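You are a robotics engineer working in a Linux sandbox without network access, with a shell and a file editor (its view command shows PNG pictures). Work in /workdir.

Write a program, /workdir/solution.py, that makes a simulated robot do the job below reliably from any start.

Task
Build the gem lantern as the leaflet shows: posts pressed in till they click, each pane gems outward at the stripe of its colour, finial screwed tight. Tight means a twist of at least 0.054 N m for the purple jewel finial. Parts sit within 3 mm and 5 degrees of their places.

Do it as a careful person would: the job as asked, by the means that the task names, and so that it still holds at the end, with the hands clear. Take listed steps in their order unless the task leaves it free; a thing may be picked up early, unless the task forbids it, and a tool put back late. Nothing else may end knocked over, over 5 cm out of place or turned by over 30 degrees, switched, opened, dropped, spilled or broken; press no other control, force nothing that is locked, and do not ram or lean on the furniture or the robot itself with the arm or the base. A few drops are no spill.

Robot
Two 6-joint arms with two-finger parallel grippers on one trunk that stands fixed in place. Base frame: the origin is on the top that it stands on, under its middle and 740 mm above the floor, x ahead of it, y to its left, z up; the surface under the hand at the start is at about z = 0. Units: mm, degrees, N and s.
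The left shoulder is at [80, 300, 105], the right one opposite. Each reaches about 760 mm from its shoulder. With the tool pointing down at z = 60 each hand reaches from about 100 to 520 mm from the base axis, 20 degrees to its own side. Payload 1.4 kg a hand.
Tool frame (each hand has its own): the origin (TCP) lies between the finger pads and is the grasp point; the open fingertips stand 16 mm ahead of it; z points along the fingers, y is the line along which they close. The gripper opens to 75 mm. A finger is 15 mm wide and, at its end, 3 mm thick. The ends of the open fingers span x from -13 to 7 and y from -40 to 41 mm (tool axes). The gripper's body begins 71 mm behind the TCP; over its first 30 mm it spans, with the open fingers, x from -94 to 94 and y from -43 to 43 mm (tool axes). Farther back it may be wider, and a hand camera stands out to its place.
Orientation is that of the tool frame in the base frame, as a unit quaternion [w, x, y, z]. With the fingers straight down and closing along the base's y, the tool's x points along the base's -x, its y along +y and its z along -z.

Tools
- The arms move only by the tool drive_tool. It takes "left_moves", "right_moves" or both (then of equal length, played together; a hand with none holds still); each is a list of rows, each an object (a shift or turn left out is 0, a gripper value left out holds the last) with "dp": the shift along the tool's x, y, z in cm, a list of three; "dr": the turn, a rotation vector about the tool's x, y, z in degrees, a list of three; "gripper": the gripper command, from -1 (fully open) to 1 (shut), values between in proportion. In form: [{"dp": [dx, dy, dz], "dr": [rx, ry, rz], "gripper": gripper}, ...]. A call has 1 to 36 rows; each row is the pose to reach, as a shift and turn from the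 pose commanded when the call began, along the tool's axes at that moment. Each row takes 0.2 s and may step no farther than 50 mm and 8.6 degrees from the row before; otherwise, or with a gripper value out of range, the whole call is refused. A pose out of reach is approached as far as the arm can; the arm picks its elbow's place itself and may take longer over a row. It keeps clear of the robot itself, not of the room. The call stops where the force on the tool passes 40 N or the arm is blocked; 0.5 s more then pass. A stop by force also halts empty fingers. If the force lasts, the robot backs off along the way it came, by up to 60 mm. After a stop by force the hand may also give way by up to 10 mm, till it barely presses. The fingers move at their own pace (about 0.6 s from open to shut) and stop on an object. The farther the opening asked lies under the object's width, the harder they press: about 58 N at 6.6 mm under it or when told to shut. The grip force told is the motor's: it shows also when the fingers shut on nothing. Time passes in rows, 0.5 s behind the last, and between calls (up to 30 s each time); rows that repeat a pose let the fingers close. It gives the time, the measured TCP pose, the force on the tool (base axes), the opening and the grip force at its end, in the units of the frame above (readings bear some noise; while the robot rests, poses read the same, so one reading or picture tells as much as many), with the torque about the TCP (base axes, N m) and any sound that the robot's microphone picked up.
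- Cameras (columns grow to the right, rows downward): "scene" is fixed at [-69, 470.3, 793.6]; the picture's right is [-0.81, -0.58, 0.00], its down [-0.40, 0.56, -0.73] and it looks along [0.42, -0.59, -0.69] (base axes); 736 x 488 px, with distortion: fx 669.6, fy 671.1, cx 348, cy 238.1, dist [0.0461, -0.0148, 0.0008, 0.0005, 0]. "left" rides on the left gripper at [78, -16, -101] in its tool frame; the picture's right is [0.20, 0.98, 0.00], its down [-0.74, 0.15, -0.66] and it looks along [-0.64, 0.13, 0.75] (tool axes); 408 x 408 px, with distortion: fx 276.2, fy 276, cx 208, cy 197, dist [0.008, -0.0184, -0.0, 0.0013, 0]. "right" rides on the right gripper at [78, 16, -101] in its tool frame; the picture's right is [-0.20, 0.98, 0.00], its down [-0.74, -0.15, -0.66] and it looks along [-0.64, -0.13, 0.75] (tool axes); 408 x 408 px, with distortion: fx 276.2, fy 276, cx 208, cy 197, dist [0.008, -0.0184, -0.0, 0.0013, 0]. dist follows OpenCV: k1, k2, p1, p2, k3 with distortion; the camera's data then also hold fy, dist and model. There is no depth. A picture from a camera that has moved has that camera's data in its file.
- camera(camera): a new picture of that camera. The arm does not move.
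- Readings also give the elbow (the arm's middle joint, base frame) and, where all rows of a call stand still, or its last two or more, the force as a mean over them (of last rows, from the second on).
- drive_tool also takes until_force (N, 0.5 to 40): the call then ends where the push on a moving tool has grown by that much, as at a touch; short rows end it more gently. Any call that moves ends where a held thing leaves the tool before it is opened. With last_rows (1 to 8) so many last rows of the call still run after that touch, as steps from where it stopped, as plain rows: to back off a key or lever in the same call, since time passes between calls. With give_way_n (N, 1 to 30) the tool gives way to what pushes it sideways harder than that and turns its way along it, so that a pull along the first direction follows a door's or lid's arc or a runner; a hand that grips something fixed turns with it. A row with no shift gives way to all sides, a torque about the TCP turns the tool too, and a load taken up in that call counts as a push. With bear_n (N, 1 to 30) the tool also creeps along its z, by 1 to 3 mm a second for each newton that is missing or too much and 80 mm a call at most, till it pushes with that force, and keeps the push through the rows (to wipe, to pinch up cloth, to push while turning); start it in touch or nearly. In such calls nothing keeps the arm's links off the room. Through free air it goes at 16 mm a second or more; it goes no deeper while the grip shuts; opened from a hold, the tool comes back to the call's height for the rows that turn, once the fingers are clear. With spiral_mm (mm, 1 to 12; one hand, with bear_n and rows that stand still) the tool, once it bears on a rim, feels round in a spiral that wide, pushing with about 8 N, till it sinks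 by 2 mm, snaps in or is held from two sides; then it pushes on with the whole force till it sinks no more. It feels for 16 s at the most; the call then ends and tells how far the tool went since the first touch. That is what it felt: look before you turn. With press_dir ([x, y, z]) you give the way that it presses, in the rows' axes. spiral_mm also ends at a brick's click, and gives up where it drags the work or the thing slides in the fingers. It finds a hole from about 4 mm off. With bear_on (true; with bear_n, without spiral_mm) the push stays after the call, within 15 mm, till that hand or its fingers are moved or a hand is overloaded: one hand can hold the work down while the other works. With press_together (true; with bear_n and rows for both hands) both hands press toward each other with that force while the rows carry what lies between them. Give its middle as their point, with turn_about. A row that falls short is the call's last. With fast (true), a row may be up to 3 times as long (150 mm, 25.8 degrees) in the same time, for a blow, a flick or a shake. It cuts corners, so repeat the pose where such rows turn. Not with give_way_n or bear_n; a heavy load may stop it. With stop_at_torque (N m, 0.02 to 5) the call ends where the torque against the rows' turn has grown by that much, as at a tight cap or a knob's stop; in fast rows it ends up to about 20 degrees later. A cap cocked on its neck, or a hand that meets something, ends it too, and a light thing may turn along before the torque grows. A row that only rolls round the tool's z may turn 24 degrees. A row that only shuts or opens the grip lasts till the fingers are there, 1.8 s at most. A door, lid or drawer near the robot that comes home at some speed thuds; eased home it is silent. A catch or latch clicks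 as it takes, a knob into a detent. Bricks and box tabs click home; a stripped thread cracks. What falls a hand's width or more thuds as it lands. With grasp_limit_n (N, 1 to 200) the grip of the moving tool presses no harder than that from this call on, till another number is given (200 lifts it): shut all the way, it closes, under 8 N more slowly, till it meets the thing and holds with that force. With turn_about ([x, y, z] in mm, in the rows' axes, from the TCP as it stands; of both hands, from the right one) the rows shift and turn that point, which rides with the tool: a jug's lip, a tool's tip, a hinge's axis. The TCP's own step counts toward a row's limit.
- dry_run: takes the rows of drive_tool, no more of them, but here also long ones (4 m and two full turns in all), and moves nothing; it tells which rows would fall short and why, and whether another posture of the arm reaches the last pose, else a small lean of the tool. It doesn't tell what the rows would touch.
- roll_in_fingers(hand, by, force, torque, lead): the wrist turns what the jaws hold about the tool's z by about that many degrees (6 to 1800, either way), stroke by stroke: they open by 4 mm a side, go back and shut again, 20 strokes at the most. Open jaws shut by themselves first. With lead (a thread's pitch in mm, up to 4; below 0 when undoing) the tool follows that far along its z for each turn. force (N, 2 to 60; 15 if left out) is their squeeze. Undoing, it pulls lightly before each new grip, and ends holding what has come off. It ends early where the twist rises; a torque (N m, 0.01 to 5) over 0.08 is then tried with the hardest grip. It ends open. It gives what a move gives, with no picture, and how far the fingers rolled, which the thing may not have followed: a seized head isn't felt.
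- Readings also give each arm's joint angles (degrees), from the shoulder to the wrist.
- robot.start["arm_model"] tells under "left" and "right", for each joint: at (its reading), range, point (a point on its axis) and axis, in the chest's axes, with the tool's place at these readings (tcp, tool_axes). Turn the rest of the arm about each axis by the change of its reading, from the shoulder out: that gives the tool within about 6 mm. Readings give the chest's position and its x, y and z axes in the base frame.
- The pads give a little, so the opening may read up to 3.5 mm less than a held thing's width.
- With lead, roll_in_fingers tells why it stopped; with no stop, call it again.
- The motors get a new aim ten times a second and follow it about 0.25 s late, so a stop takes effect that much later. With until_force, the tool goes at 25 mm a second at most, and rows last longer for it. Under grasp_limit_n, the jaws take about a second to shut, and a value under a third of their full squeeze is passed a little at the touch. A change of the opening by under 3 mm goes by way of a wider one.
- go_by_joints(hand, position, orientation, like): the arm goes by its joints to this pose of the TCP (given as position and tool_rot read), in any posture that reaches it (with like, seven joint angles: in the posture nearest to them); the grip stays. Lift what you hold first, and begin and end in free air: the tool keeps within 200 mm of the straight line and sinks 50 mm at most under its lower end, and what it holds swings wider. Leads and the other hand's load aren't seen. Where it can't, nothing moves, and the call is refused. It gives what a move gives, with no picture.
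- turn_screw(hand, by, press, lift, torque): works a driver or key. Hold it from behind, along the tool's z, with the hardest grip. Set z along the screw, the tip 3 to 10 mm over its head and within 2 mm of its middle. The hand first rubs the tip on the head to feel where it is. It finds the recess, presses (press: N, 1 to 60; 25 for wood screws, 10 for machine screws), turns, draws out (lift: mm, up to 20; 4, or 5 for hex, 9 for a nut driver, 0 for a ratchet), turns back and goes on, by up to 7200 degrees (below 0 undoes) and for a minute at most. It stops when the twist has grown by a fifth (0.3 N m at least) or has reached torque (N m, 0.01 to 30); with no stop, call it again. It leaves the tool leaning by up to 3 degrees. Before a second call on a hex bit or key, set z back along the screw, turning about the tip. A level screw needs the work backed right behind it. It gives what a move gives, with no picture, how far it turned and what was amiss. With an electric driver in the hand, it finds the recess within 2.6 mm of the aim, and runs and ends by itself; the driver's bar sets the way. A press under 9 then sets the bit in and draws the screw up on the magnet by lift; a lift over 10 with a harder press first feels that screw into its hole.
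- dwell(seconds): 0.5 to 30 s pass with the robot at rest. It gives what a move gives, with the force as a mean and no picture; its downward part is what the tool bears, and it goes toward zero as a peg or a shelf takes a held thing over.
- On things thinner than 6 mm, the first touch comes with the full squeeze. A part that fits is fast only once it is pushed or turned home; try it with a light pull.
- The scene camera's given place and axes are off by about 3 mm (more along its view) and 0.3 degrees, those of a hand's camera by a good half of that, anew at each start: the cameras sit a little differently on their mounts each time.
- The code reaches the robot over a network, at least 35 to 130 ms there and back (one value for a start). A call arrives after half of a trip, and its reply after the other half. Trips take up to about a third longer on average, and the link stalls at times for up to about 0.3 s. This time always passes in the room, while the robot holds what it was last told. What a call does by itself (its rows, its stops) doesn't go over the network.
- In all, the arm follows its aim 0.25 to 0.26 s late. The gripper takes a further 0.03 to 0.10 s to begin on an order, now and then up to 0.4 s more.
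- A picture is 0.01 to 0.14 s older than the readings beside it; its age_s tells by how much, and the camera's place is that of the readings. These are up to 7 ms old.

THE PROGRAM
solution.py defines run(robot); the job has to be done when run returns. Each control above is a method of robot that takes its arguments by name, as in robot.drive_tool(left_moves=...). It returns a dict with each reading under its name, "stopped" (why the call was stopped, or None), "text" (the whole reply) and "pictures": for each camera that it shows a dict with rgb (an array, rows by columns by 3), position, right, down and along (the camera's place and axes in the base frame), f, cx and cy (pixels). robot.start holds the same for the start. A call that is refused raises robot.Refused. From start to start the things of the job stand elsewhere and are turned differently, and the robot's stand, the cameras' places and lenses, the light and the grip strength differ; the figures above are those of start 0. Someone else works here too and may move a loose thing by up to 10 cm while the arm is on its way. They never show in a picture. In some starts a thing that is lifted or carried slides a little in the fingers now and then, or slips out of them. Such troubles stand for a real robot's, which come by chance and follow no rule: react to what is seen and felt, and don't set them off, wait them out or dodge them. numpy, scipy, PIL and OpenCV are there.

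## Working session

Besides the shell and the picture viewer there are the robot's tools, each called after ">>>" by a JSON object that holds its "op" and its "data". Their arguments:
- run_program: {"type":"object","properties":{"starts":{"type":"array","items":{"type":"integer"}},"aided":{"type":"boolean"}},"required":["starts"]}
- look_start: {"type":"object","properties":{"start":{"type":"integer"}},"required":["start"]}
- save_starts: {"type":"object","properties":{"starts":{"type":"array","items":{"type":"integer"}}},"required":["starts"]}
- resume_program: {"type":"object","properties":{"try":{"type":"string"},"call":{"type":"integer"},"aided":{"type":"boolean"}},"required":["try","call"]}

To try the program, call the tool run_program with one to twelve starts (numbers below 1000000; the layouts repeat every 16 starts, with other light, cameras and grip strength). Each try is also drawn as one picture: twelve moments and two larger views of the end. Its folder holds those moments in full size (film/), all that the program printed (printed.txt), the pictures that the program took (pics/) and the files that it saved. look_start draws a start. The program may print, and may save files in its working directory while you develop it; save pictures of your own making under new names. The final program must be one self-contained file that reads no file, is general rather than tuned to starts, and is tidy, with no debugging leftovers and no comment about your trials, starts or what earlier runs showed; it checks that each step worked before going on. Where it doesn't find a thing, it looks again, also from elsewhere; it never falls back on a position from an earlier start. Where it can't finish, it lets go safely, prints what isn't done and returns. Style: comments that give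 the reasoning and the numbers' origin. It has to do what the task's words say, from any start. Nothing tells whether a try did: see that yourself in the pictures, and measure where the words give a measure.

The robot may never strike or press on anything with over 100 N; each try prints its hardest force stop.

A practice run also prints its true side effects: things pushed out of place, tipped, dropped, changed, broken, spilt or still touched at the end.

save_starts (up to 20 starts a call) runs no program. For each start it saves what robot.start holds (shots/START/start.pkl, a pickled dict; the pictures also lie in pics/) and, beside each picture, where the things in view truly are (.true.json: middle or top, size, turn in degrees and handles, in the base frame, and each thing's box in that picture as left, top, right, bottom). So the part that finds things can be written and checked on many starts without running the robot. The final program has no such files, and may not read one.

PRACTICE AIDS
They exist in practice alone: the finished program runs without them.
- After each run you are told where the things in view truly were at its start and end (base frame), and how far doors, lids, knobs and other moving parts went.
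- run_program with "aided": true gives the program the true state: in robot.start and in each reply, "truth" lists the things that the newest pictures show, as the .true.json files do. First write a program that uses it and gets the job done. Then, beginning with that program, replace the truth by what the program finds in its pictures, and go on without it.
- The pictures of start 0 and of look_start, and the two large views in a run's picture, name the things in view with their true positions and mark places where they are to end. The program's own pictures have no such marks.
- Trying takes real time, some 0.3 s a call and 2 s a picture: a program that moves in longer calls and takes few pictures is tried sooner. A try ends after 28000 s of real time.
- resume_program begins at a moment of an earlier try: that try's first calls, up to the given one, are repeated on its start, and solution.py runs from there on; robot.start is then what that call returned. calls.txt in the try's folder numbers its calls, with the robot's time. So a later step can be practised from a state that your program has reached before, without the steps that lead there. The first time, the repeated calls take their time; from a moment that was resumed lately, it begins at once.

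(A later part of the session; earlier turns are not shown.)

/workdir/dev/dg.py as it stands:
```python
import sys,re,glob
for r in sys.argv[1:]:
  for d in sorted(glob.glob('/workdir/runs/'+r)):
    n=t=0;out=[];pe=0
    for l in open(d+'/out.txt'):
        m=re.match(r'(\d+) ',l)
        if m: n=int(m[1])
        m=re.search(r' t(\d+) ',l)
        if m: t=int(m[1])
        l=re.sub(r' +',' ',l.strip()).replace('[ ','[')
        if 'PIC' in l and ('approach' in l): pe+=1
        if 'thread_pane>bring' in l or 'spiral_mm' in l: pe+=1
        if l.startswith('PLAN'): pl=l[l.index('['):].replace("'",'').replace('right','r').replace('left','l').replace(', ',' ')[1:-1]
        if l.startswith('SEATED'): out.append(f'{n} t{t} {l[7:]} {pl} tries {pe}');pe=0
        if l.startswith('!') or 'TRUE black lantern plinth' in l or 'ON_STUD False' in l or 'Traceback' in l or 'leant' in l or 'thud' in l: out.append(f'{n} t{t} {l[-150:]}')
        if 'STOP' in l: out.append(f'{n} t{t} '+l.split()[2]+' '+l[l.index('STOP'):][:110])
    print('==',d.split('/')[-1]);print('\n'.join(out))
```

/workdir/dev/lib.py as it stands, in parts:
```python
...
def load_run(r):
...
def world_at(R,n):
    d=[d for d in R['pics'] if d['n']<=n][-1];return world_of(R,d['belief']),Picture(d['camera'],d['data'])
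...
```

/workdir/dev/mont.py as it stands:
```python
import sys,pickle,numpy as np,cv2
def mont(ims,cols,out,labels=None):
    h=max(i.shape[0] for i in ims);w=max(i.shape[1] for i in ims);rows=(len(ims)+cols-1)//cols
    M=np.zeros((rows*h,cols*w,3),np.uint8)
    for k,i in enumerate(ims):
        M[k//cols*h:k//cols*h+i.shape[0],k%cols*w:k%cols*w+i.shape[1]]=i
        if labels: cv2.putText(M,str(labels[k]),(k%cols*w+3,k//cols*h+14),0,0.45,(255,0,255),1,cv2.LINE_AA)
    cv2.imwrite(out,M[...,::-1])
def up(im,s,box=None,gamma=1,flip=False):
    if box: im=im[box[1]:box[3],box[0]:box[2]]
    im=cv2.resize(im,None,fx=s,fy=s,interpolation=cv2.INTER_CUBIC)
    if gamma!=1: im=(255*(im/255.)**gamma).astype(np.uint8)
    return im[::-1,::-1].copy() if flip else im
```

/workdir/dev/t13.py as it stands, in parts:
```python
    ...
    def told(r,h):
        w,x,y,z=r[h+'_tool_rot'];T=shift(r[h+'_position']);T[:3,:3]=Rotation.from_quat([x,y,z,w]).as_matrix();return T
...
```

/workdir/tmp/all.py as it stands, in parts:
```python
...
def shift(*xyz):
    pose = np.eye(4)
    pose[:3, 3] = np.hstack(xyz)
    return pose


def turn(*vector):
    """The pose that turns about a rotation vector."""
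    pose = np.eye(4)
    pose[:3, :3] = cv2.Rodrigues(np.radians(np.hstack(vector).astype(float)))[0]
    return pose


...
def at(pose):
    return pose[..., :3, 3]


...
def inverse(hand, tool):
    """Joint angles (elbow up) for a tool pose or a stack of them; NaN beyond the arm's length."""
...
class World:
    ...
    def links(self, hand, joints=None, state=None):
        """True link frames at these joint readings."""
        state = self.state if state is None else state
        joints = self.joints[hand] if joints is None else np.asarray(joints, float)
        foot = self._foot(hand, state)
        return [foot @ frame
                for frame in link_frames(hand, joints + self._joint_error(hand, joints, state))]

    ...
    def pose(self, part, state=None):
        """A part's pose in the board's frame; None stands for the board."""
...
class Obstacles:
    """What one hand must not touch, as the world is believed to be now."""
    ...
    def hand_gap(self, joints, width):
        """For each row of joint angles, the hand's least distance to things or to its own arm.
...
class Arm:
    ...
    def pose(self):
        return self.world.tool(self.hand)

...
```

```bash
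cd /workdir && cat dev/harness.py dev/lg.sh dev/ed.py; grep -n "^def " dev/lib.py; python dev/dg.py '019*'
```

```text
"""development wrapper: logs calls, pictures and beliefs"""
import glob,pickle,sys,os,time,types,traceback,json
import numpy as np
def load():
    src=''.join(open(f).read() for f in sorted(glob.glob('/workdir/frozen/*.py')))
    fn=os.path.abspath('all.py') if '/runs/' in os.getcwd() else '/workdir/tmp/all.py'
    open(fn,'w').write(src)
    m=types.ModuleType('sol');sys.modules['sol']=m;exec(compile(src,fn,'exec'),m.__dict__);return m
S=load()
np.set_printoptions(precision=1,suppress=True,linewidth=200)
def fmt(P): return '%s r%s'%(S.at(P).round(1),np.r_[np.degrees(P[:2,2]),S.yaw_of(P)].round(1))
class Rec:
    def __init__(s,robot,start=None,n0=0):
        s.r=robot;s.start=start or robot.start;s.Refused=robot.Refused;s.n=n0;s.world=None;s.truth={};s.open=None;s.file=open('rec2.pkl','wb');s.t=0
        s.note(robot.start);s.t0=time.time();pickle.dump(s.start,open('start.pkl','wb'))
    def note(s,r):
        for t in r.get('truth') or []:
            if isinstance(t,dict) and 'name' in t and 'centre' in t:
                o=s.truth.get(t['name']);s.truth[t['name']]=t
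                if o and 'post' not in t['name'] and (np.abs(np.subtract(o['centre'],t['centre'])).max()>1.5 or abs(o.get('tilt',0)-t.get('tilt',0))>2):
                    O=[b for n,b in s.truth.items() if 'project board' in n][0]['centre']
                    print('   TRUE',t['name'],np.array(t['centre'])-[O[0]-35,O[1],0],t.get('yaw'),t.get('tilt'))
    def flush(s):
        if s.open is not None:
            w=s.world;d=s.open;s.open=None
            d['cam']=w.camera(S.Picture(d['camera'],d['data']));d['parts']={p.name:w.pose(p) for p in w.known()};d['belief']=belief(w);d['stand']=w.stand.copy()
            d['data']={k:v for k,v in d['data'].items() if k!='rgb'};pickle.dump(('pic',d),s.file);s.file.flush()
    def __getattr__(s,name):
        def call(**kw):
            s.flush()
            r=getattr(s.r,name)(**kw);s.n+=1
            who='>'.join(f.name for f in traceback.extract_stack() if f.filename.endswith('all.py') and f.name not in('run','drive','snap','build','attempt','install','advance','seat'))
            pickle.dump(('log',(s.n,name,kw,{k:v for k,v in r.items() if k!='pictures'})),s.file)
            if name=='camera':
                c=kw['camera'];s.open=dict(n=s.n,camera=c,data=r['pictures'][c],truth=r.get('truth'),who=who);print(s.n,'PIC',c,who)
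            else:
                h=kw.get('hand') or ('left' if 'left_moves' in kw else 'right');s.t=r['time_s']
                extra=[l for l in r['text'].split('\n') if not l.startswith(('left_','right_','chest','time_s','head','left joints','right joints'))]
                f=r.get(h+'_mean force',r[h+'_contact_force'])
                print(s.n,h[0].upper(),who,len(kw.get(h+'_moves',[])),' '.join('%s=%s'%(k,v) for k,v in kw.items() if 'moves' not in k and 'dir' not in k),'t%.0f'%r['time_s'],np.array(r[h+'_position']),'F',np.array(f),'tz %.2f'%r[h+'_ft_torque'][2],'w',r[h+'_width'],'g%.0f'%r[h+'_gripper_force'],'STOP '+r['stopped'] if r['stopped'] else '',' '.join(extra)[:300])
            s.note(r)
            return r
        return call
def enc(v):
    if isinstance(v,S.Part): return ('part',v.name)
    if isinstance(v,S.Spot): return ('spot',[enc(x) for x in v])
    return v
def dec(w,v):
    if isinstance(v,tuple) and v and v[0]=='part': return [q for q in w.parts if q.name==v[1]][0]
    if isinstance(v,tuple) and v and v[0]=='spot': return S.Spot(*[dec(w,x) for x in v[1]])
    return v
def belief(w):
    return dict(state=w.state.copy(),spread=w.spread.astype(np.float64),stand=w.stand.copy(),mount=dict(w.mount),told=dict(w.told),joints=dict(w.joints),width=dict(w.width),
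        parts=[{k:enc(v) for k,v in p.__dict__.items() if k!='shape'} for p in w.parts])
def restore(w,b):
    w.state=b['state'].copy();w.spread=b['spread'].copy();w.stand=b['stand'].copy();w.mount=dict(b['mount']);w.told=dict(b['told']);w.joints=dict(b['joints']);w.width=dict(b['width'])
    for p,d in zip(w.parts,b['parts']): p.__dict__.update({k:dec(w,v) for k,v in d.items()})
def spy(owner,name,after=None,before=None):
    f=getattr(owner,name,None)
    if f is None: return
    def g(*a,**k):
        if before: before(*a,**k)
        r=f(*a,**k)
        if after: after(r,*a,**k)
        return r
    setattr(owner,name,g)
def instrument(rec):
    W=S.World;init=W.__init__;meas=W.measure
    def i2(self,robot): init(self,robot);rec.world=self
    def m2(self,picture,part=None,*a,**k):
        c0=self.camera(picture)
        sh=meas(self,picture,part,*a,**k)
        if sh is not None:
            print('      ',part.name if part else 'board','%.2f'%sh,(fmt(self.pose(part))+' sd%s'%np.sqrt(np.diag(self.spread)[self.slot[part]]) if part else ''),'dcam',S.at(self.camera(picture))-S.at(c0),'own %s'%self.state[self.slot[part]] if part and part.hand else '')
        return sh
    W.__init__=i2;W.measure=m2
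    spy(S,'plan',lambda r,w,p,g:print('PLAN',p.name,[(m.hand,round(float(m.cost),1),round(180-S.tilt_of(m.grasp))) for m in r]))
    spy(S,'is_seated',lambda r,w,p,g:print('SEATED',p.name,r,fmt(S.inv(g)@w.pose(p))))
    spy(S.Transfer,'strain',lambda r,T,h:print('     strain at %.1f: %.1f slack %.1f'%(h,r,T.slack),S.at(S.inv(T.goal())@T.world.pose(T.part))))
    spy(S.Transfer,'on_stud',lambda r,T:print('     ON_STUD',r))
    spy(S.Scout,'examine',lambda r,s,p,P:print('EXAMINED',p.name,r,fmt(P),fmt(s.world.pose(p)) if r else ''))
    spy(S,'fits_at',lambda r,v,p,x:print('     fits',p.name,x,[(round(float(f.merit),1),round(f.share,2),round(S.tilt_of(f.pose))) for f in r[:3]]))
    spy(S.Builder,'advance',before=lambda B,p,g:checkpoint(rec,str(rec.n),B.arms))
    spy(S.Screw,'__init__',before=lambda s,w,arms:checkpoint(rec,str(rec.n),arms))
    spy(S.Scout,'get_bearings',lambda r,s:checkpoint(rec,str(rec.n),s.arms))
def session(robot,body,start=None,n0=0):
    out=sys.stdout;sys.stdout=open('out.txt','w',1)
    def p2(*a): print('!',*a);print(rec.n,*a,file=out)
    S.print=p2
    rec=Rec(robot,start,n0);instrument(rec);c0=time.process_time()
    try: body(rec)
    except Exception: traceback.print_exc(file=sys.stdout);print(traceback.format_exc()[-400:],file=out)
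    rec.flush();rec.file.close()
    print('calls',rec.n,'real %.0f'%(time.time()-rec.t0),'cpu %.0f'%(time.process_time()-c0),file=out)
    sys.stdout=out
def true_pose(rec,part):
    O=[t for n,t in rec.truth.items() if 'project board' in n][0]['centre']
    t=[t for n,t in rec.truth.items() if part.name in n]
    if t: return S.shift(np.array(t[0]['centre'])-[O[0]-35,O[1],0])@S.yawed(t[0]['yaw'])@S.shift(0,0,-t[0]['size'][2]/2)
def checkpoint(rec,name,arms):
    rec.flush();os.makedirs('ck',exist_ok=True);pickle.dump(dict(n=rec.n,belief=belief(rec.world),aims={h:a.aim for h,a in arms.items()},truth=rec.truth),open(f'ck/{name}.pkl','wb'));print('CK',name)
def resumed(robot,run,n,body=None):
    d=glob.glob('/workdir/runs/'+run)[0];c=pickle.load(open(f'{d}/ck/{n}.pkl','rb'))
    def b(rec):
        rec.truth={**c['truth'],**rec.truth}
        B=S.Builder(rec);restore(B.world,c['belief'])
        for h,a in B.arms.items(): a.aim=c['aims'][h]
        if body: return body(rec,B)
        S.Builder=lambda robot:B;S.run(rec)
    session(robot,b,pickle.load(open(d+'/start.pkl','rb')),c['n'])
#!/bin/bash
# lg.sh RUN from to [grep -v pattern]
awk -v a=$2 -v b=$3 '/^[0-9]+ /{n=$1} n>=a&&n<=b' /workdir/runs/$1/out.txt | grep -vE "${4:-^CK}" | sed -E 's/ dcam \[[^]]*\]//; s/ sd\[[^]]*\]//; s/ +/ /g; s/\[ /[/g' | cut -c1-${W:-190}
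def sub(f,*pairs):
    import glob
    p=glob.glob('/workdir/src/'+f+'*')[0];s=open(p).read()
    for a,b in zip(pairs[::2],pairs[1::2]):
        assert s.count(a)==1,(f,s.count(a),a[:80])
        s=s.replace(a,b)
    open(p,'w').write(s)
def between(f,a,b,new):
    import glob
    p=glob.glob('/workdir/src/'+f+'*')[0];s=open(p).read();i=s.index(a);j=s.index(b,i) if b else len(s)
    open(p,'w').write(s[:i]+new+s[j:])
6:def overlay(pic,cam,scene,s=3,box=None,gamma=.7,bodies=None):
18:def fit_rel(pic,cam,scene,body,sig,movecam):
34:def truth_things(s):
40:def static_scene(s):
48:def own_mask(h,cam,w=75):
50:def edge_report(views,body,R=3.5,minn=15,filt=None):
76:def load_run(r):
88:def dec(w,v):
92:def world_of(R,b):
97:def world_at(R,n):
99:def world_ck(R,n): return world_of(R,pickle.load(open(R['dir']+f'/ck/{n}.pkl','rb'))['belief'])
100:def ideal_world(s):
109:def tune(make,par,views,sig,rounds=3,steps=(-1.2,-.6,-.25,.25,.6,1.2),fixed=()):
== 019_start0
78 t171 candle True [-0.1 0.1 1. ] r[-0.2 0. -0.2] (r 0.6 0) tries 1
102 t207 seat_post>enter STOP stopped in row 3 (right hand): it sank and bears again, or is held from two sides; the commanded pose is 
106 t212 post 1 True [0.4 0.4 0.1] r[0. 0.2 -0.7] (r 0.6 10) tries 2
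130 t247 post 2 True [0.4 -0.2 0.3] r[-0.1 0.1 0.7] (r 0.6 10) tries 1
157 t287 post 3 True [0.2 0.2 0.7] r[-0.1 0.1 0. ] (r 0.6 15) tries 1
180 t320 post 4 True [-0.4 -0.5 1.2] r[0.1 -0.3 0.6] (r 0.7 20) tries 1
205 t368 yellow pane True [0.9 -0.2 0.9] r[-0.1 -0. -0.1] (r 1.3 15) tries 1
264 t474 blue pane True [-0.1 0.2 1.2] r[0.6 0.3 0.2] (r 2.4 30) tries 3
283 t514 seat_pane>slide_pane>bring STOP stopped in row 16 (right hand): the force on the tool changed by as much as was asked; the commanded pose
284 t517 seat_pane>slide_pane>bring STOP stopped in row 14 (right hand): the force on the tool changed by as much as was asked; the commanded pose
288 t525 red pane True [0.3 0. 0.2] r[0.2 0. 0. ] (r 3.3 0) tries 1
315 t571 green pane True [0.2 0.1 0.8] r[0.4 0. -0.4] (r 1.0 20) tries 1
339 t607 roof True [0.2 -0.2 0.2] r[-0.3 0. -0.1] (r 0.7 15) tries 1
407 t788 stroke STOP stopped in row 12 (right hand): the torque grew by the amount asked; the commanded pose is now the measur
471 t883 stroke STOP stopped in row 18 (right hand): the torque grew by the amount asked; the commanded pose is now the measur
532 t967 stroke STOP stopped in row 12 (right hand): the torque grew by the amount asked; the commanded pose is now the measur
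562 t999 ! The finial bears a twist of 0.24 N m
562 t999 finial True [0. -0. 0.1] r[-0. 0. -31.2] (r 1.3 25) tries 1
563 t1004 ! Done: the lantern is built
== 019_start10
73 t155 candle True [0.2 0.3 0.4] r[-0.4 -0.7 0.1] (r 0.6 0) tries 1
95 t190 post 1 True [0.3 0.2 0.9] r[-0.1 -0.1 0.2] (r 0.6 10) tries 1
117 t224 post 2 True [0.1 -0.4 0.9] r[-0. -0.2 0.3] (r 0.6 15) tries 1
141 t259 post 3 True [0.2 -0.1 1.1] r[-0.2 -0.2 -0.1] (r 0.7 15) tries 1
165 t293 post 4 True [-0. -0.5 1. ] r[-0.1 -0.3 0.6] (r 0.7 20) tries 1
191 t342 yellow pane True [0.8 -0.1 1. ] r[-0. 0.3 -0.4] (r 1.5 20) tries 1
246 t443 blue pane True [0.5 0. 0.7] r[0.2 0.1 0.1] (r 2.7 35) tries 2
264 t482 seat_pane>slide_pane>bring STOP stopped in row 16 (right hand): the force on the tool changed by as much as was asked; the commanded pose
269 t492 red pane True [-0.4 0. 0.1] r[0.7 -0. -0.2] (r 3.8 0) tries 1
294 t536 green pane True [-0.1 0.1 0.7] r[0.7 -0. -0.3] (r 1.1 20) tries 1
319 t571 roof True [0.4 -0.2 0.4] r[-0.6 -0.1 0.1] (r 0.9 15) tries 1
343 t610 TRUE black lantern plinth [2. -1. 21.] -90.0 0
384 t679 stroke STOP stopped in row 12 (right hand): the torque grew by the amount asked; the commanded pose is now the measur
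438 t737 stroke STOP stopped in row 15 (right hand): the torque grew by the amount asked; the commanded pose is now the measur
492 t794 stroke STOP stopped in row 12 (right hand): the torque grew by the amount asked; the commanded pose is now the measur
560 t897 stroke STOP stopped in row 14 (right hand): the torque grew by the amount asked; the commanded pose is now the measur
618 t966 stroke STOP stopped in row 13 (right hand): the torque grew by the amount asked; the commanded pose is now the measur
679 t1046 stroke STOP stopped in row 16 (right hand): the torque grew by the amount asked; the commanded pose is now the measur
776 t1193 ! The finial bears a twist of 0.22 N m
776 t1193 finial True [0. -0. 0.3] r[0. -0. -58.3] (r 1.4 25) tries 2
777 t1198 ! Done: the lantern is built
== 019_start13
68 t136 candle True [-0. 0.7 0.4] r[-0.1 -0.3 0.1] (r 0.6 0) tries 1
91 t171 post 1 True [0.3 -0. 0.9] r[0.1 -0. -0.5] (r 0.7 20) tries 1
117 t210 post 2 True [-0.4 -0.3 0.8] r[0.5 0.1 -0.1] (l 1.1 25) tries 1
143 t246 post 3 True [-0.2 -0.1 1. ] r[-0.2 0. -0.9] (l 1.1 25) tries 1
167 t280 post 4 True [-0.3 -0.4 0.8] r[0.1 0. -0. ] (l 0.8 15) tries 1
218 t385 yellow pane False [-5.9 0.5 1.3] r[3.9 -0.5 -0.6] (r 1.4 20) tries 2
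242 t426 yellow pane True [1.2 -0.2 1. ] r[-0.1 0.4 0.2] (r 1.9 25) tries 1
267 t478 blue pane True [0.3 -0.1 0.9] r[0.6 -0.1 -0.4] (l 4.1 25) tries 1
292 t530 red pane True [-0.3 0.1 0.6] r[0.6 -0. -0.9] (r 1.1 20) tries 1
316 t577 green pane True [-0.1 0.2 0.8] r[0.7 -0. -0.2] (r 1.1 20) tries 1
343 t618 roof True [-0.2 0.2 0.6] r[-0.1 -0.1 0.1] (r 0.8 20) tries 1
461 t918 ! The finial bears a twist of 0.20 N m
461 t918 finial True [-0. 0. 0.] r[-0. -0. -31.4] (r 1.2 20) tries 1
462 t923 ! Done: the lantern is built
== 019_start3
82 t192 candle True [-0.4 0.2 1.3] r[-0.2 -0.6 -0.2] (r 0.8 10) tries 1
105 t227 post 1 True [0.4 0.2 0.5] r[0.1 0. -0.6] (r 0.7 15) tries 1
134 t271 post 2 True [-0. 0.1 0.1] r[0.2 0.2 -0.4] (r 0.8 20) tries 1
159 t310 post 3 True [0.1 -0. 0.8] r[0.2 0.3 -0.1] (l 1.1 25) tries 1
196 t385 post 4 True [-0.4 -0.4 1.6] r[-0.2 0. -0.4] (l 0.7 15) tries 4
222 t441 yellow pane True [0.9 -0.3 1.2] r[-0.1 0.1 0. ] (r 2.6 25) tries 1
275 t541 blue pane True [0.2 0.1 1.1] r[0.5 -0.1 -0. ] (r 2.4 30) tries 2
299 t586 red pane True [-0.5 0. 0.7] r[0.5 -0.3 -0.6] (r 1.7 15) tries 1
324 t634 green pane True [-0.5 0.1 0.6] r[0.8 -0. 0.1] (r 1.2 20) tries 1
348 t671 roof True [0.3 -0.1 0.5] r[0. -0.2 0. ] (r 1.1 20) tries 1
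349 t671 ! Neither hand can take the finial to its place
350 t671 ! Neither hand can take the finial to its place
351 t671 ! Neither hand can take the finial to its place
351 t671 ! Gave up: neither hand can take the finial to its place
352 t681 ! Not done: finial
== 019_start4
42 t100 check_loose_parts>find>examine>close_ups>look_at>travel>follow STOP stopped in row 13 (left hand): the force on the tool passed its limit at 40 N (the readings are from afte
42 t100 ! The left hand was stopped on its way
99 t213 candle True [-0.3 -1.1 0.6] r[0.2 0.1 0.2] (l 0.6 0) tries 3
124 t252 post 1 True [0.1 -0.1 0.7] r[-0. -0.1 0.1] (l 0.6 10) tries 1
145 t285 post 2 True [0.1 -0. 1. ] r[-0.1 -0.1 0.8] (l 0.5 5) tries 1
170 t321 post 3 True [0.2 0.3 0.5] r[0. 0. 0.] (l 0.5 5) tries 1
192 t354 post 4 True [-0.5 -0.2 0.8] r[-0.1 0.2 0.2] (l 0.4 5) tries 1
219 t404 yellow pane True [-0.4 -0.1 0.5] r[0.9 0.1 -0. ] (l 1.0 20) tries 1
243 t451 blue pane True [0.2 -0. 0.2] r[0.5 -0. -0.2] (l 1.2 20) tries 1
268 t504 red pane True [-0. 0. 0.6] r[0.7 0. -0.4] (r 1.7 25) tries 1
280 t528 ! The left hand can't reach [94. -189. 133.]
280 t528 ! Gave up: the left hand can't reach [94. -189. 133.]
281 t534 TRUE black lantern plinth [2. 2. 21.] -90.0 0
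281 t534 ! Not done: green pane, roof, finial
== 019_start6
112 t261 candle True [0. -0.9 -0.4] r[-1.1 0.2 0.1] (r 1.1 10) tries 1
137 t302 post 1 True [0.2 0.1 0.7] r[0. -0. -0.] (l 0.7 10) tries 1
160 t338 post 2 True [0.2 -0.1 0.6] r[0. -0.3 0. ] (l 0.6 10) tries 1
185 t373 post 3 True [0.1 0.3 0.5] r[-0. 0.2 -0.1] (l 0.6 10) tries 1
213 t414 post 4 True [-0.2 -0.4 0.4] r[-0.1 -0.2 1. ] (l 0.6 10) tries 1
238 t461 yellow pane True [0.3 -0.1 0.6] r[0.4 -0. 0.3] (l 1.2 20) tries 1
263 t510 blue pane True [0.2 -0. 0.2] r[0.3 0. 0.4] (l 1.5 25) tries 1
288 t562 red pane True [0.4 -0.2 1. ] r[0.3 0.1 -0.4] (r 1.7 30) tries 1
312 t610 green pane True [-0.2 -0.1 0.7] r[0.6 -0.7 0.6] (l 1.6 20) tries 1
337 t649 roof True [-0. -0.6 0.2] r[0.2 0.1 -0.1] (l 0.9 20) tries 1
338 t649 ! The left hand finds no clear way
339 t649 ! The left hand finds no clear way
340 t649 ! The left hand finds no clear way
340 t649 ! Gave up: the left hand finds no clear way
341 t655 ! Not done: finial
```

```bash
cd /workdir && dev/lg.sh 019_start4 30 46; echo ......; dev/lg.sh 019_start4 268 282; cat dev/show.py; ls runs/019_start4 | head -20
```

```text
30 L check_loose_parts>find>sweep>park>travel>follow 11 t68 [223.1 392.6 323.3] F [-0.2 -0.2 -0.6] tz -0.05 w 75.0 g0 
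31 PIC scene check_loose_parts>find>sweep
 fits roof [-27.9 -240. 25. ] [(57.0, 0.92, 0), (51.9, 0.92, 0), (49.9, 0.91, 0)]
 fits roof [-117.9 -531. 25. ] [(-20.4, 0.15, 3), (-21.7, 0.1, 4), (-24.8, 0.13, 4)]
32 R check_loose_parts>find>examine>close_ups>look_at>travel>follow 15 t73 [284.6 -153.9 139. ] F [-1.3 -1.1 -0.7] tz -0.03 w 75.1 g0 
33 PIC right check_loose_parts>find>examine>close_ups>look_at>look
 board 0.93 
 fits roof [-25.1 -244.7 26.1] [(118.3, 0.91, 1), (117.0, 0.9, 1), (116.2, 0.89, 1)]
34 R check_loose_parts>find>examine>close_ups>look_at>travel>follow 18 t78 [284.8 -152.2 138.5] F [0.8 0.3 0.5] tz 0.01 w 75.1 g0 
35 PIC right check_loose_parts>find>examine>close_ups>look_at>look
 plinth 0.93 [0.3 0. 33. ] r[0. 0. -0.] 
 board 0.96 
 roof 0.89 [-24.9 -244.9 9.4] r[0.2 0.3 -0.2] 
EXAMINED roof True [-25.2 -244.7 9.1] r[0.2 -0.1 90.5] [-24.9 -244.9 9.4] r[0.2 0.3 -0.2]
36 R check_loose_parts>find>sweep>park>travel>follow 21 t84 [241.2 -348.4 321.7] F [0. -0.3 0.6] tz 0.02 w 75.1 g0 
37 PIC scene check_loose_parts>find>sweep
 fits candle [-78.9 381. 25. ] [(3.5, 0.53, 93), (2.8, 0.48, 93), (2.7, 0.53, 88)]
 fits candle [302.1 450. 25. ] [(7.8, 0.74, 9), (5.9, 0.67, 89), (3.7, 0.58, 95)]
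 fits candle [11.1 288. 25. ] [(-0.9, 0.4, 92), (-2.6, 0.63, 94), (-3.1, 0.42, 91)]
 fits candle [23.1 381. 25. ] [(2.0, 0.45, 87), (1.4, 0.5, 88), (1.1, 0.5, 92)]
 fits candle [-207.9 468. 25. ] [(-6.2, 0.0, 90), (-9.5, 0.0, 90), (-10.7, 0.0, 90)]
 fits candle [191.1 450. 25. ] [(3.6, 0.51, 89), (3.1, 0.57, 94), (1.1, 0.59, 8)]
38 L check_loose_parts>find>examine>close_ups>look_at>travel>follow 18 t90 [471.9 624.5 160.6] F [-1.6 -3. -1.6] tz 0.03 w 75.0 g0 
39 PIC left check_loose_parts>find>examine>close_ups>look_at>look
 fits candle [312.2 460.2 18.1] [(2.8, 0.43, 91), (2.2, 0.44, 90), (-3.0, 0.41, 99)]
40 L check_loose_parts>find>examine>close_ups>look_at>travel>follow 23 t96 [572. 425.8 154.7] F [-0.1 0. -0.5] tz 0.01 w 75.0 g0 
41 PIC left check_loose_parts>find>examine>close_ups>look_at>look
 fits candle [312.2 460.2 18.1] [(-9.5, 0.4, 91), (-11.3, 0.29, 91), (-13.2, 0.26, 93)]
42 L check_loose_parts>find>examine>close_ups>look_at>travel>follow 13 t100 [538. 531.2 189.2] F [-3.3 -1.8 -3.7] tz 0.00 w 75.0 g0 STOP stopped in row 13 (left hand): the force on the tool 
! The left hand was stopped on its way
43 PIC scene check_loose_parts>look
 plinth 0.99 [0.3 0.1 33. ] r[0. 0. -0.] 
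 board 0.96 
 roof 0.91 [-25. -244.9 9.2] r[0.2 0.3 -0.2] 
 roof 0.92 [-25.5 -244.8 8.9] r[0. -0.1 0. ] 
44 L check_loose_parts>find>sweep>park>travel>follow 18 t105 [223.2 393.4 324.3] F [-0.5 1.1 1.2] tz -0.02 w 75.0 g0 stops so far: 1, the hardest at 40 N
45 PIC scene check_loose_parts>find>sweep
 fits candle [-81.9 381. 25. ] [(2.1, 0.51, 87), (1.6, 0.49, 88), (1.3, 0.46, 92)]
 fits candle [302.1 450. 25. ] [(6.0, 0.67, 89), (3.2, 0.59, 93), (3.2, 0.66, 84)]
 fits candle [11.1 288. 25. ] [(-0.6, 0.34, 92), (-4.7, 0.34, 90), (-4.8, 0.38, 88)]
 fits candle [23.1 381. 25. ] [(2.3, 0.5, 87), (1.4, 0.46, 87), (0.2, 0.5, 88)]
 fits candle [-207.9 471. 25. ] [(-5.5, 0.0, 90), (-7.6, 0.0, 90), (-8.9, 0.0, 90)]
 fits candle [191.1 450. 25. ] [(3.5, 0.53, 87), (3.4, 0.6, 5), (3.0, 0.56, 92)]
46 R check_loose_parts>find>sweep>park>travel>follow 10 t109 [240. -242.6 323. ] F [-0. -1.1 -1. ] tz 0.02 w 75.1 g0 stops so far: 1, the hardest at 40 N
......
268 PIC right release>sight>look
 plinth 1.00 [0.3 -0.2 33. ] r[0. 0. 0.3] 
 board 0.85 
 red pane 0.79 [-44.7 -0.3 33.6] r[-0.7 -0. 179.8] 
 red pane 0.80 [-43.7 -0.9 34.5] r[-1.4 -0.2 179.9] 
SEATED red pane True [-0. 0. 0.6] r[0.7 0. -0.4]
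269 PIC scene check_loose_parts>look
 board 0.98 
 roof 0.85 [-25.3 -244.9 8.8] r[0.2 0.2 -0.1] 
 roof 0.86 [-25.6 -244. 8.9] r[0.5 0.3 1.3] 
 finial 0.78 [-81. -365.2 8.8] r[4.2 1.7 2.4] 
 finial 0.78 [-80. -365.5 8.8] r[3.4 1.6 -1.4] 
PLAN green pane [('left', 2.2, 25)]
270 R park>travel>follow 23 t510 [241.4 -348. 322.9] F [0.2 0.4 -0.6] tz -0.02 w 16.5 g0 stops so far: 1, the hardest at 40 N
271 L pick>travel>follow 27 t516 [400.1 -107.8 153.9] F [-2.4 2.8 -1.1] tz 0.05 w 16.8 g0 stops so far: 1, the hardest at 40 N
272 PIC left pick>sight>look
 board 0.95 
 green pane 0.84 [95.1 -191.5 9. ] r[-0.4 -0. 179.5] 
 green pane 0.80 [97.6 -195.2 8.9] r[-1.8 1.4 -179.8] 
273 L pick>line 3 t518 [397.2 -108.9 151.6] F [3. -3.1 1.3] tz 0.01 w 16.8 g0 stops so far: 1, the hardest at 40 N
274 L pick>line 8 until_force=12 t521 [399.2 -110.3 118.7] F [-1.5 1.2 -0.7] tz -0.01 w 16.8 g0 stops so far: 1, the hardest at 40 N
275 PIC left pick>sight>look
 board 0.95 
 green pane 0.77 [95. -191.4 9. ] r[-0.6 -0. 179.6] 
 green pane 0.73 [96.6 -187.4 7.2] r[-1.3 -0.7 -178.3] 
276 L pick>settle>line 3 t522 [399.7 -111.9 118.8] F [-2. 2.5 -0.9] tz -0.01 w 16.8 g0 stops so far: 1, the hardest at 40 N
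277 L pick>settle>line 3 t524 [399.1 -110. 115.9] F [2.4 -2.6 1.2] tz 0.00 w 16.8 g0 stops so far: 1, the hardest at 40 N
278 L pick>settle>line 3 t525 [400.1 -110.2 120.5] F [-3.9 3.5 -1.5] tz 0.01 w 16.8 g0 stops so far: 1, the hardest at 40 N
279 L pick>settle>line 3 t526 [398.9 -110.5 118.5] F [-2. 2.3 -1.1] tz -0.03 w 16.8 g0 stops so far: 1, the hardest at 40 N
280 L pick>grip 6 grasp_limit_n=200 t528 [397.6 -110.6 117.4] F [2.5 -2.4 1.8] tz 0.17 w 3.3 g54 stops so far: 1, the hardest at 40 N
! The left hand can't reach [94. -189. 133.]
! Gave up: the left hand can't reach [94. -189. 133.]
281 L stand_clear>park>travel>follow 27 t534 [222.7 392. 324. ] F [0.3 -0.3 -0.1] tz -0.06 w 3.2 g54 stops so far: 1, the hardest at 40 N
 TRUE battery candle [2. 1. 54.] -81.0 0
 TRUE blue gem pane [48. 1. 82.] 90.0 0
 TRUE yellow gem pane [2. 48. 82.] -180.0 1
 TRUE green gem pane [-71. 301. 267.] 26.0 26
 TRUE red gem pane [-44. 2. 82.] -90.0 0
 TRUE black lantern roof [-23. -243. 40.] -90.0 0
 TRUE purple jewel finial [-77. -362. 25.] 161.0 0
 TRUE black lantern plinth [2. 2. 21.] -90.0 0
 TRUE lantern project board [35. 0. 16.] -90.0 0
! Not done: green pane, roof, finial
"""show.py RUN n1 n2 ... [s=scale] [c=cols] [p=part (crop)] [r=radius px] [raw]"""
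from lib import *
def part_shape(n):
    return pane_shape(n.split()[0]) if 'pane' in n else globals()[n.split()[0].upper()]
def scene_of(d):
    sc=[(BOARD,np.eye(4))]+[(part_shape(n),P) for n,P in d['parts'].items()]
    if d['camera']!='scene': sc+=own_mask(d['camera'],d['cam'],d['belief']['width'][d['camera']])
    return sc
if __name__=='__main__':
    o=dict(a.split('=') for a in sys.argv[2:] if '=' in a);ims=[];lab=[]
    for r in sys.argv[1].split(','):
        R=load_run(r);ns=[int(a) for a in sys.argv[2:] if a.lstrip('-').isdigit()]
        for a in sys.argv[2:]:
            if ':' in a: ns+=list(range(int(a.split(':')[0]),int(a.split(':')[1])+1))
        ns=[R['pics'][n]['n'] if n<0 else n for n in ns]
        for d in R['pics']:
            if ns and d['n'] not in ns: continue
            p=Picture(d['camera'],d['data']);s=float(o.get('s',1.5));box=None
            if 'p' in o:
                n=[n for n in d['parts'] if o['p'] in n]
                if not n: continue
                pt=part_shape(n[0]).middle if 'z' not in o else np.array([0,0,float(o['z'])])
                c=p.pixel(carry(inv(d['cam'])@d['parts'][n[0]],pt));rr=float(o.get('r',80));c=np.clip(c,rr,p.size-rr);box=[c[0]-rr,c[1]-rr,c[0]+rr,c[1]+rr]
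            elif d['camera']=='scene': s*=408/488
            ims.append(overlay(p,d['cam'],[] if 'raw' in sys.argv else scene_of(d),s,box,float(o.get('g',.7))));lab.append(f"{r[-7:]} {d['n']} {d['camera']}")
    mont(ims,int(o.get('c',3)),'/workdir/tmp/a.png',lab)
all.py
calls.txt
ck
film
film.png
out.txt
pics
printed.txt
rec2.pkl
solution.py
start.pkl
```

```bash
cd /workdir/dev && python show.py 019_start4 37 39 41 43 s=1.4 c=2 raw && sed -n 70,110p lib.py; cat ../runs/019_start4/printed.txt | tail -30
```

```text
class FakeRobot:
    def __init__(s,start): s.start=start
class Lazy(dict):
    def __missing__(s,k):
        from PIL import Image
        return np.array(Image.open(s['file']))
def load_run(r):
    d=(glob.glob(f'/workdir/runs/{r}') or sorted(glob.glob(f'/workdir/runs/{r}*')))[0]
    if glob.glob(d+'/rec.pkl'): R=pickle.load(open(d+'/rec.pkl','rb'))
    else:
        R=dict(pics=[],log=[]);f=open(d+'/rec2.pkl','rb')
        while True:
            try: k,v=pickle.load(f)
            except Exception: break
            R['pics' if k=='pic' else 'log'].append(v)
        files=[g for g in sorted(glob.glob(d+'/pics/*.png'),key=lambda g:int(g.split('/')[-1].split('_')[0])) if '/000_' not in g]
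        for v,g in zip(R['pics'],files): v['data']=Lazy(v['data'],file=g);assert v['camera'] in g
    R['start']=pickle.load(open(d+'/start.pkl','rb'));R['dir']=d;return R
def dec(w,v):
    if isinstance(v,tuple) and v and v[0]=='part': return [q for q in w.parts if q.name==v[1]][0]
    if isinstance(v,tuple) and v and v[0]=='spot': return Spot(*[dec(w,x) for x in v[1]])
    return v
def world_of(R,b):
    w=World(FakeRobot(R['start']))
    w.state=b['state'].copy();w.spread=b['spread'].copy();w.stand=b['stand'].copy();w.mount=dict(b['mount']);w.told=dict(b['told']);w.joints=dict(b['joints']);w.width=dict(b['width'])
    for p,q in zip(w.parts,b['parts']): p.__dict__.update({k:dec(w,v) for k,v in q.items()})
    return w
def world_at(R,n):
    d=[d for d in R['pics'] if d['n']<=n][-1];return world_of(R,d['belief']),Picture(d['camera'],d['data'])
def world_ck(R,n): return world_of(R,pickle.load(open(R['dir']+f'/ck/{n}.pkl','rb'))['belief'])
def ideal_world(s):
    w=World(FakeRobot(pickle.load(open(f'/workdir/shots/{s}/start.pkl','rb'))));T=truth_things(s)
    O=[t for t in T if 'plinth' in t['name']][0]['centre'];w.stand=shift(-O[0],-O[1],0)
    w.put(w.plinth,shift(0,0,33),[.1]*6)
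    for p,y in zip(w.posts,RACK_Y): w.put(p,shift(RACK_X,y,RACK_TOP),[.1]*6)
    for c,y in zip(("blue", "yellow", "green", "red"), HOLDER_Y): w.put(w.panes[c],shift(HOLDER_X, y, BOARD_TOP) @ yawed(180)@about(1,2.),[.1]*6)
    t=[t for t in T if 'gem lantern leaflet' in t['name']]
    w.put(w.leaflet,w.stand@shift(t[0]['centre'][:2],0)@yawed(t[0]['yaw']+90)@shift(-96,0,0) if t else shift(215,20,0),[.1]*6)
    return w
def tune(make,par,views,sig,rounds=3,steps=(-1.2,-.6,-.25,.25,.6,1.2),fixed=()):
    "views: (pic,cam,scene) with the body first"
42 The left hand was stopped on its way
280 The left hand can't reach [  94. -189.  133.]
280 Gave up: the left hand can't reach [  94. -189.  133.]
281 Not done: green pane, roof, finial
calls 281 real 700 cpu 31
```

View /workdir/tmp/a.png

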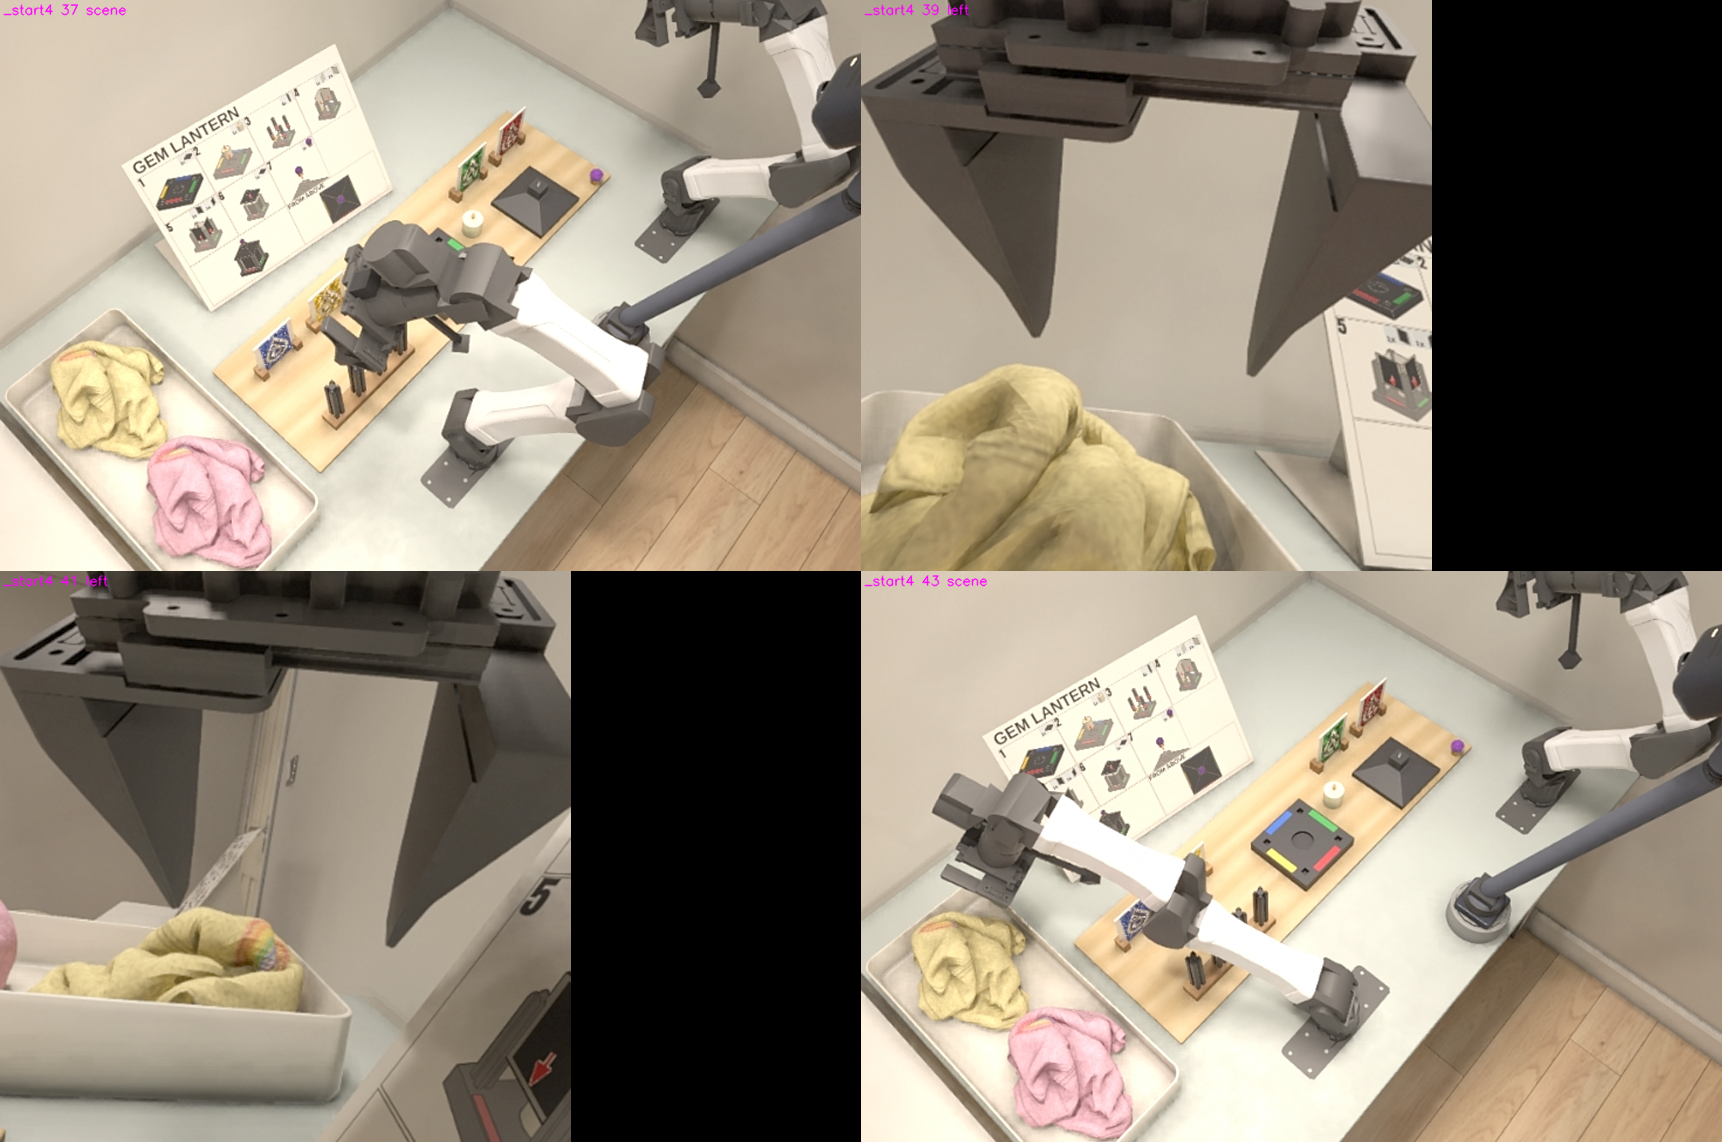

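```bash
cd /workdir/dev && sed -n 1,5p lib.py && cat > t30.py <<'E'
from lib import *
R=load_run('019_start4')
for n,name,kw,r in R['log']:
    if n in (40,42): print(r['text'])
w,p=world_at(R,41)
kw=[l for l in R['log'] if l[0]==42][0][2]
A=w.told['left']
J=[]
for row in kw['left_moves']:
    P=A@shift(np.array(row['dp'])*10)@turn(row['dr']);J.append(inverse('left',P))
J=np.array(J);O=Obstacles(w,'left')
print(np.c_[J,O.hand_gap(J,75),at(w.links('left',J)[-1])].round(0))
print(w.pose(w.leaflet).round(2))
E
python t30.py
```

```text
import glob,pickle,sys
exec(compile(''.join(open(f).read() for f in sorted(glob.glob('/workdir/src/*.py'))).replace('self.count = len(keep)','self.count = len(keep); self.kept = keep'),'/workdir/tmp/all.py','exec'))
open('/workdir/tmp/all.py','w').write(''.join(open(f).read() for f in sorted(glob.glob('/workdir/src/*.py'))))
from mont import mont,up
np.set_printoptions(precision=2,suppress=True,linewidth=170)
time_s: 95.9
left_position: [572.0, 425.8, 154.7]
left_tool_rot: [0.376, -0.55, 0.718, 0.203]
left_contact_force: [-2.4, -0.1, -1.6]
left_mean force: [-0.07, 0.02, -0.46]
left_ft_torque: [0.02, -0.04, 0.01]
left_width: 75.0
left_gripper_force: 0.1
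left_joint angles: [-4.5, 37.2, 0.0, 56.9, 55.6, 132.7, 58.3]
left_elbow: [240.6, 314.9, 319.2]
right_position: [241.3, -348.3, 321.6]
right_tool_rot: [0.459, 0.114, 0.879, -0.061]
right_contact_force: [-0.4, -0.3, 0.0]
right_mean force: [0.09, -0.36, 0.19]
right_ft_torque: [0.0, -0.02, -0.03]
right_width: 75.1
right_gripper_force: 0.0
right_joint angles: [-14.8, -40.4, 0.0, 95.6, 69.7, 90.2, 0.0]
right_elbow: [-87.9, -260.3, 305.9]
left joints allow a turn about the tool's z of: [180.0, -60.0]
chest position: [0.1, 0.0, 105.1]
chest axes: [[1.0, 0.0, 0.0], [0.0, 1.0, 0.0], [0.0, 0.0, 1.0]]
time_s: 100.4
left_position: [538.0, 531.2, 189.2]
left_tool_rot: [0.291, -0.23, 0.928, 0.049]
left_contact_force: [3.9, 1.9, 1.2]
left_mean force: [-3.3, -1.76, -3.69]
left_ft_torque: [0.03, 0.06, 0.0]
left_width: 75.0
left_gripper_force: 0.0
left_joint angles: [-26.5, 48.2, 0.0, 24.2, 73.4, 88.3, 1.8]
left_elbow: [255.8, 397.3, 281.6]
right_position: [241.3, -348.3, 321.5]
right_tool_rot: [0.459, 0.114, 0.879, -0.061]
right_contact_force: [0.0, 0.2, 0.1]
right_mean force: [0.0, -0.54, 0.33]
right_ft_torque: [-0.02, 0.01, -0.02]
right_width: 75.1
right_gripper_force: 0.1
right_joint angles: [-14.8, -40.4, 0.0, 95.6, 69.7, 90.2, -0.1]
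right_elbow: [-87.9, -260.3, 305.9]
left joints allow a turn about the tool's z of: [120.0, -120.0]
chest position: [0.1, 0.0, 105.1]
chest axes: [[1.0, 0.0, 0.0], [0.0, 1.0, 0.0], [0.0, 0.0, 1.0]]
stops so far: 1, the hardest at 40 N
stopped in row 13 (left hand): the force on the tool passed its limit at 40 N (the readings are from after the stop); the commanded pose is now the measured one
[[ -5.  37.  56.  56. 131.  57.  31. 262. 328. 149.]
 [ -7.  38.  53.  58. 128.  52.  34. 261. 335. 151.]
 [-10.  40.  48.  60. 122.  45.  39. 259. 347. 155.]
 [-12.  41.  44.  63. 117.  39.  40. 256. 359. 160.]
 [-15.  43.  39.  66. 111.  32.  40. 252. 371. 165.]
 [-18.  44.  34.  68. 106.  25.  40. 247. 383. 171.]
 [-20.  46.  29.  71. 100.  17.  40. 242. 395. 177.]
 [-23.  48.  24.  73.  95.  10.  40. 236. 407. 183.]
 [-25.  49.  21.  75.  91.   6.  40. 231. 415. 188.]
 [-26.  49.  19.  76.  89.   3.  40. 228. 420. 190.]
 [-27.  49.  18.  77.  88.   2.  40. 227. 422. 191.]
 [-27.  49.  18.  77.  88.   2.  40. 227. 422. 191.]
 [-27.  49.  18.  77.  88.   2.  40. 227. 422. 191.]]
[[  0.99   0.12   0.   243.46]
 [ -0.12   0.99   0.   112.58]
 [ -0.    -0.     1.     0.  ]
 [  0.     0.     0.     1.  ]]
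```

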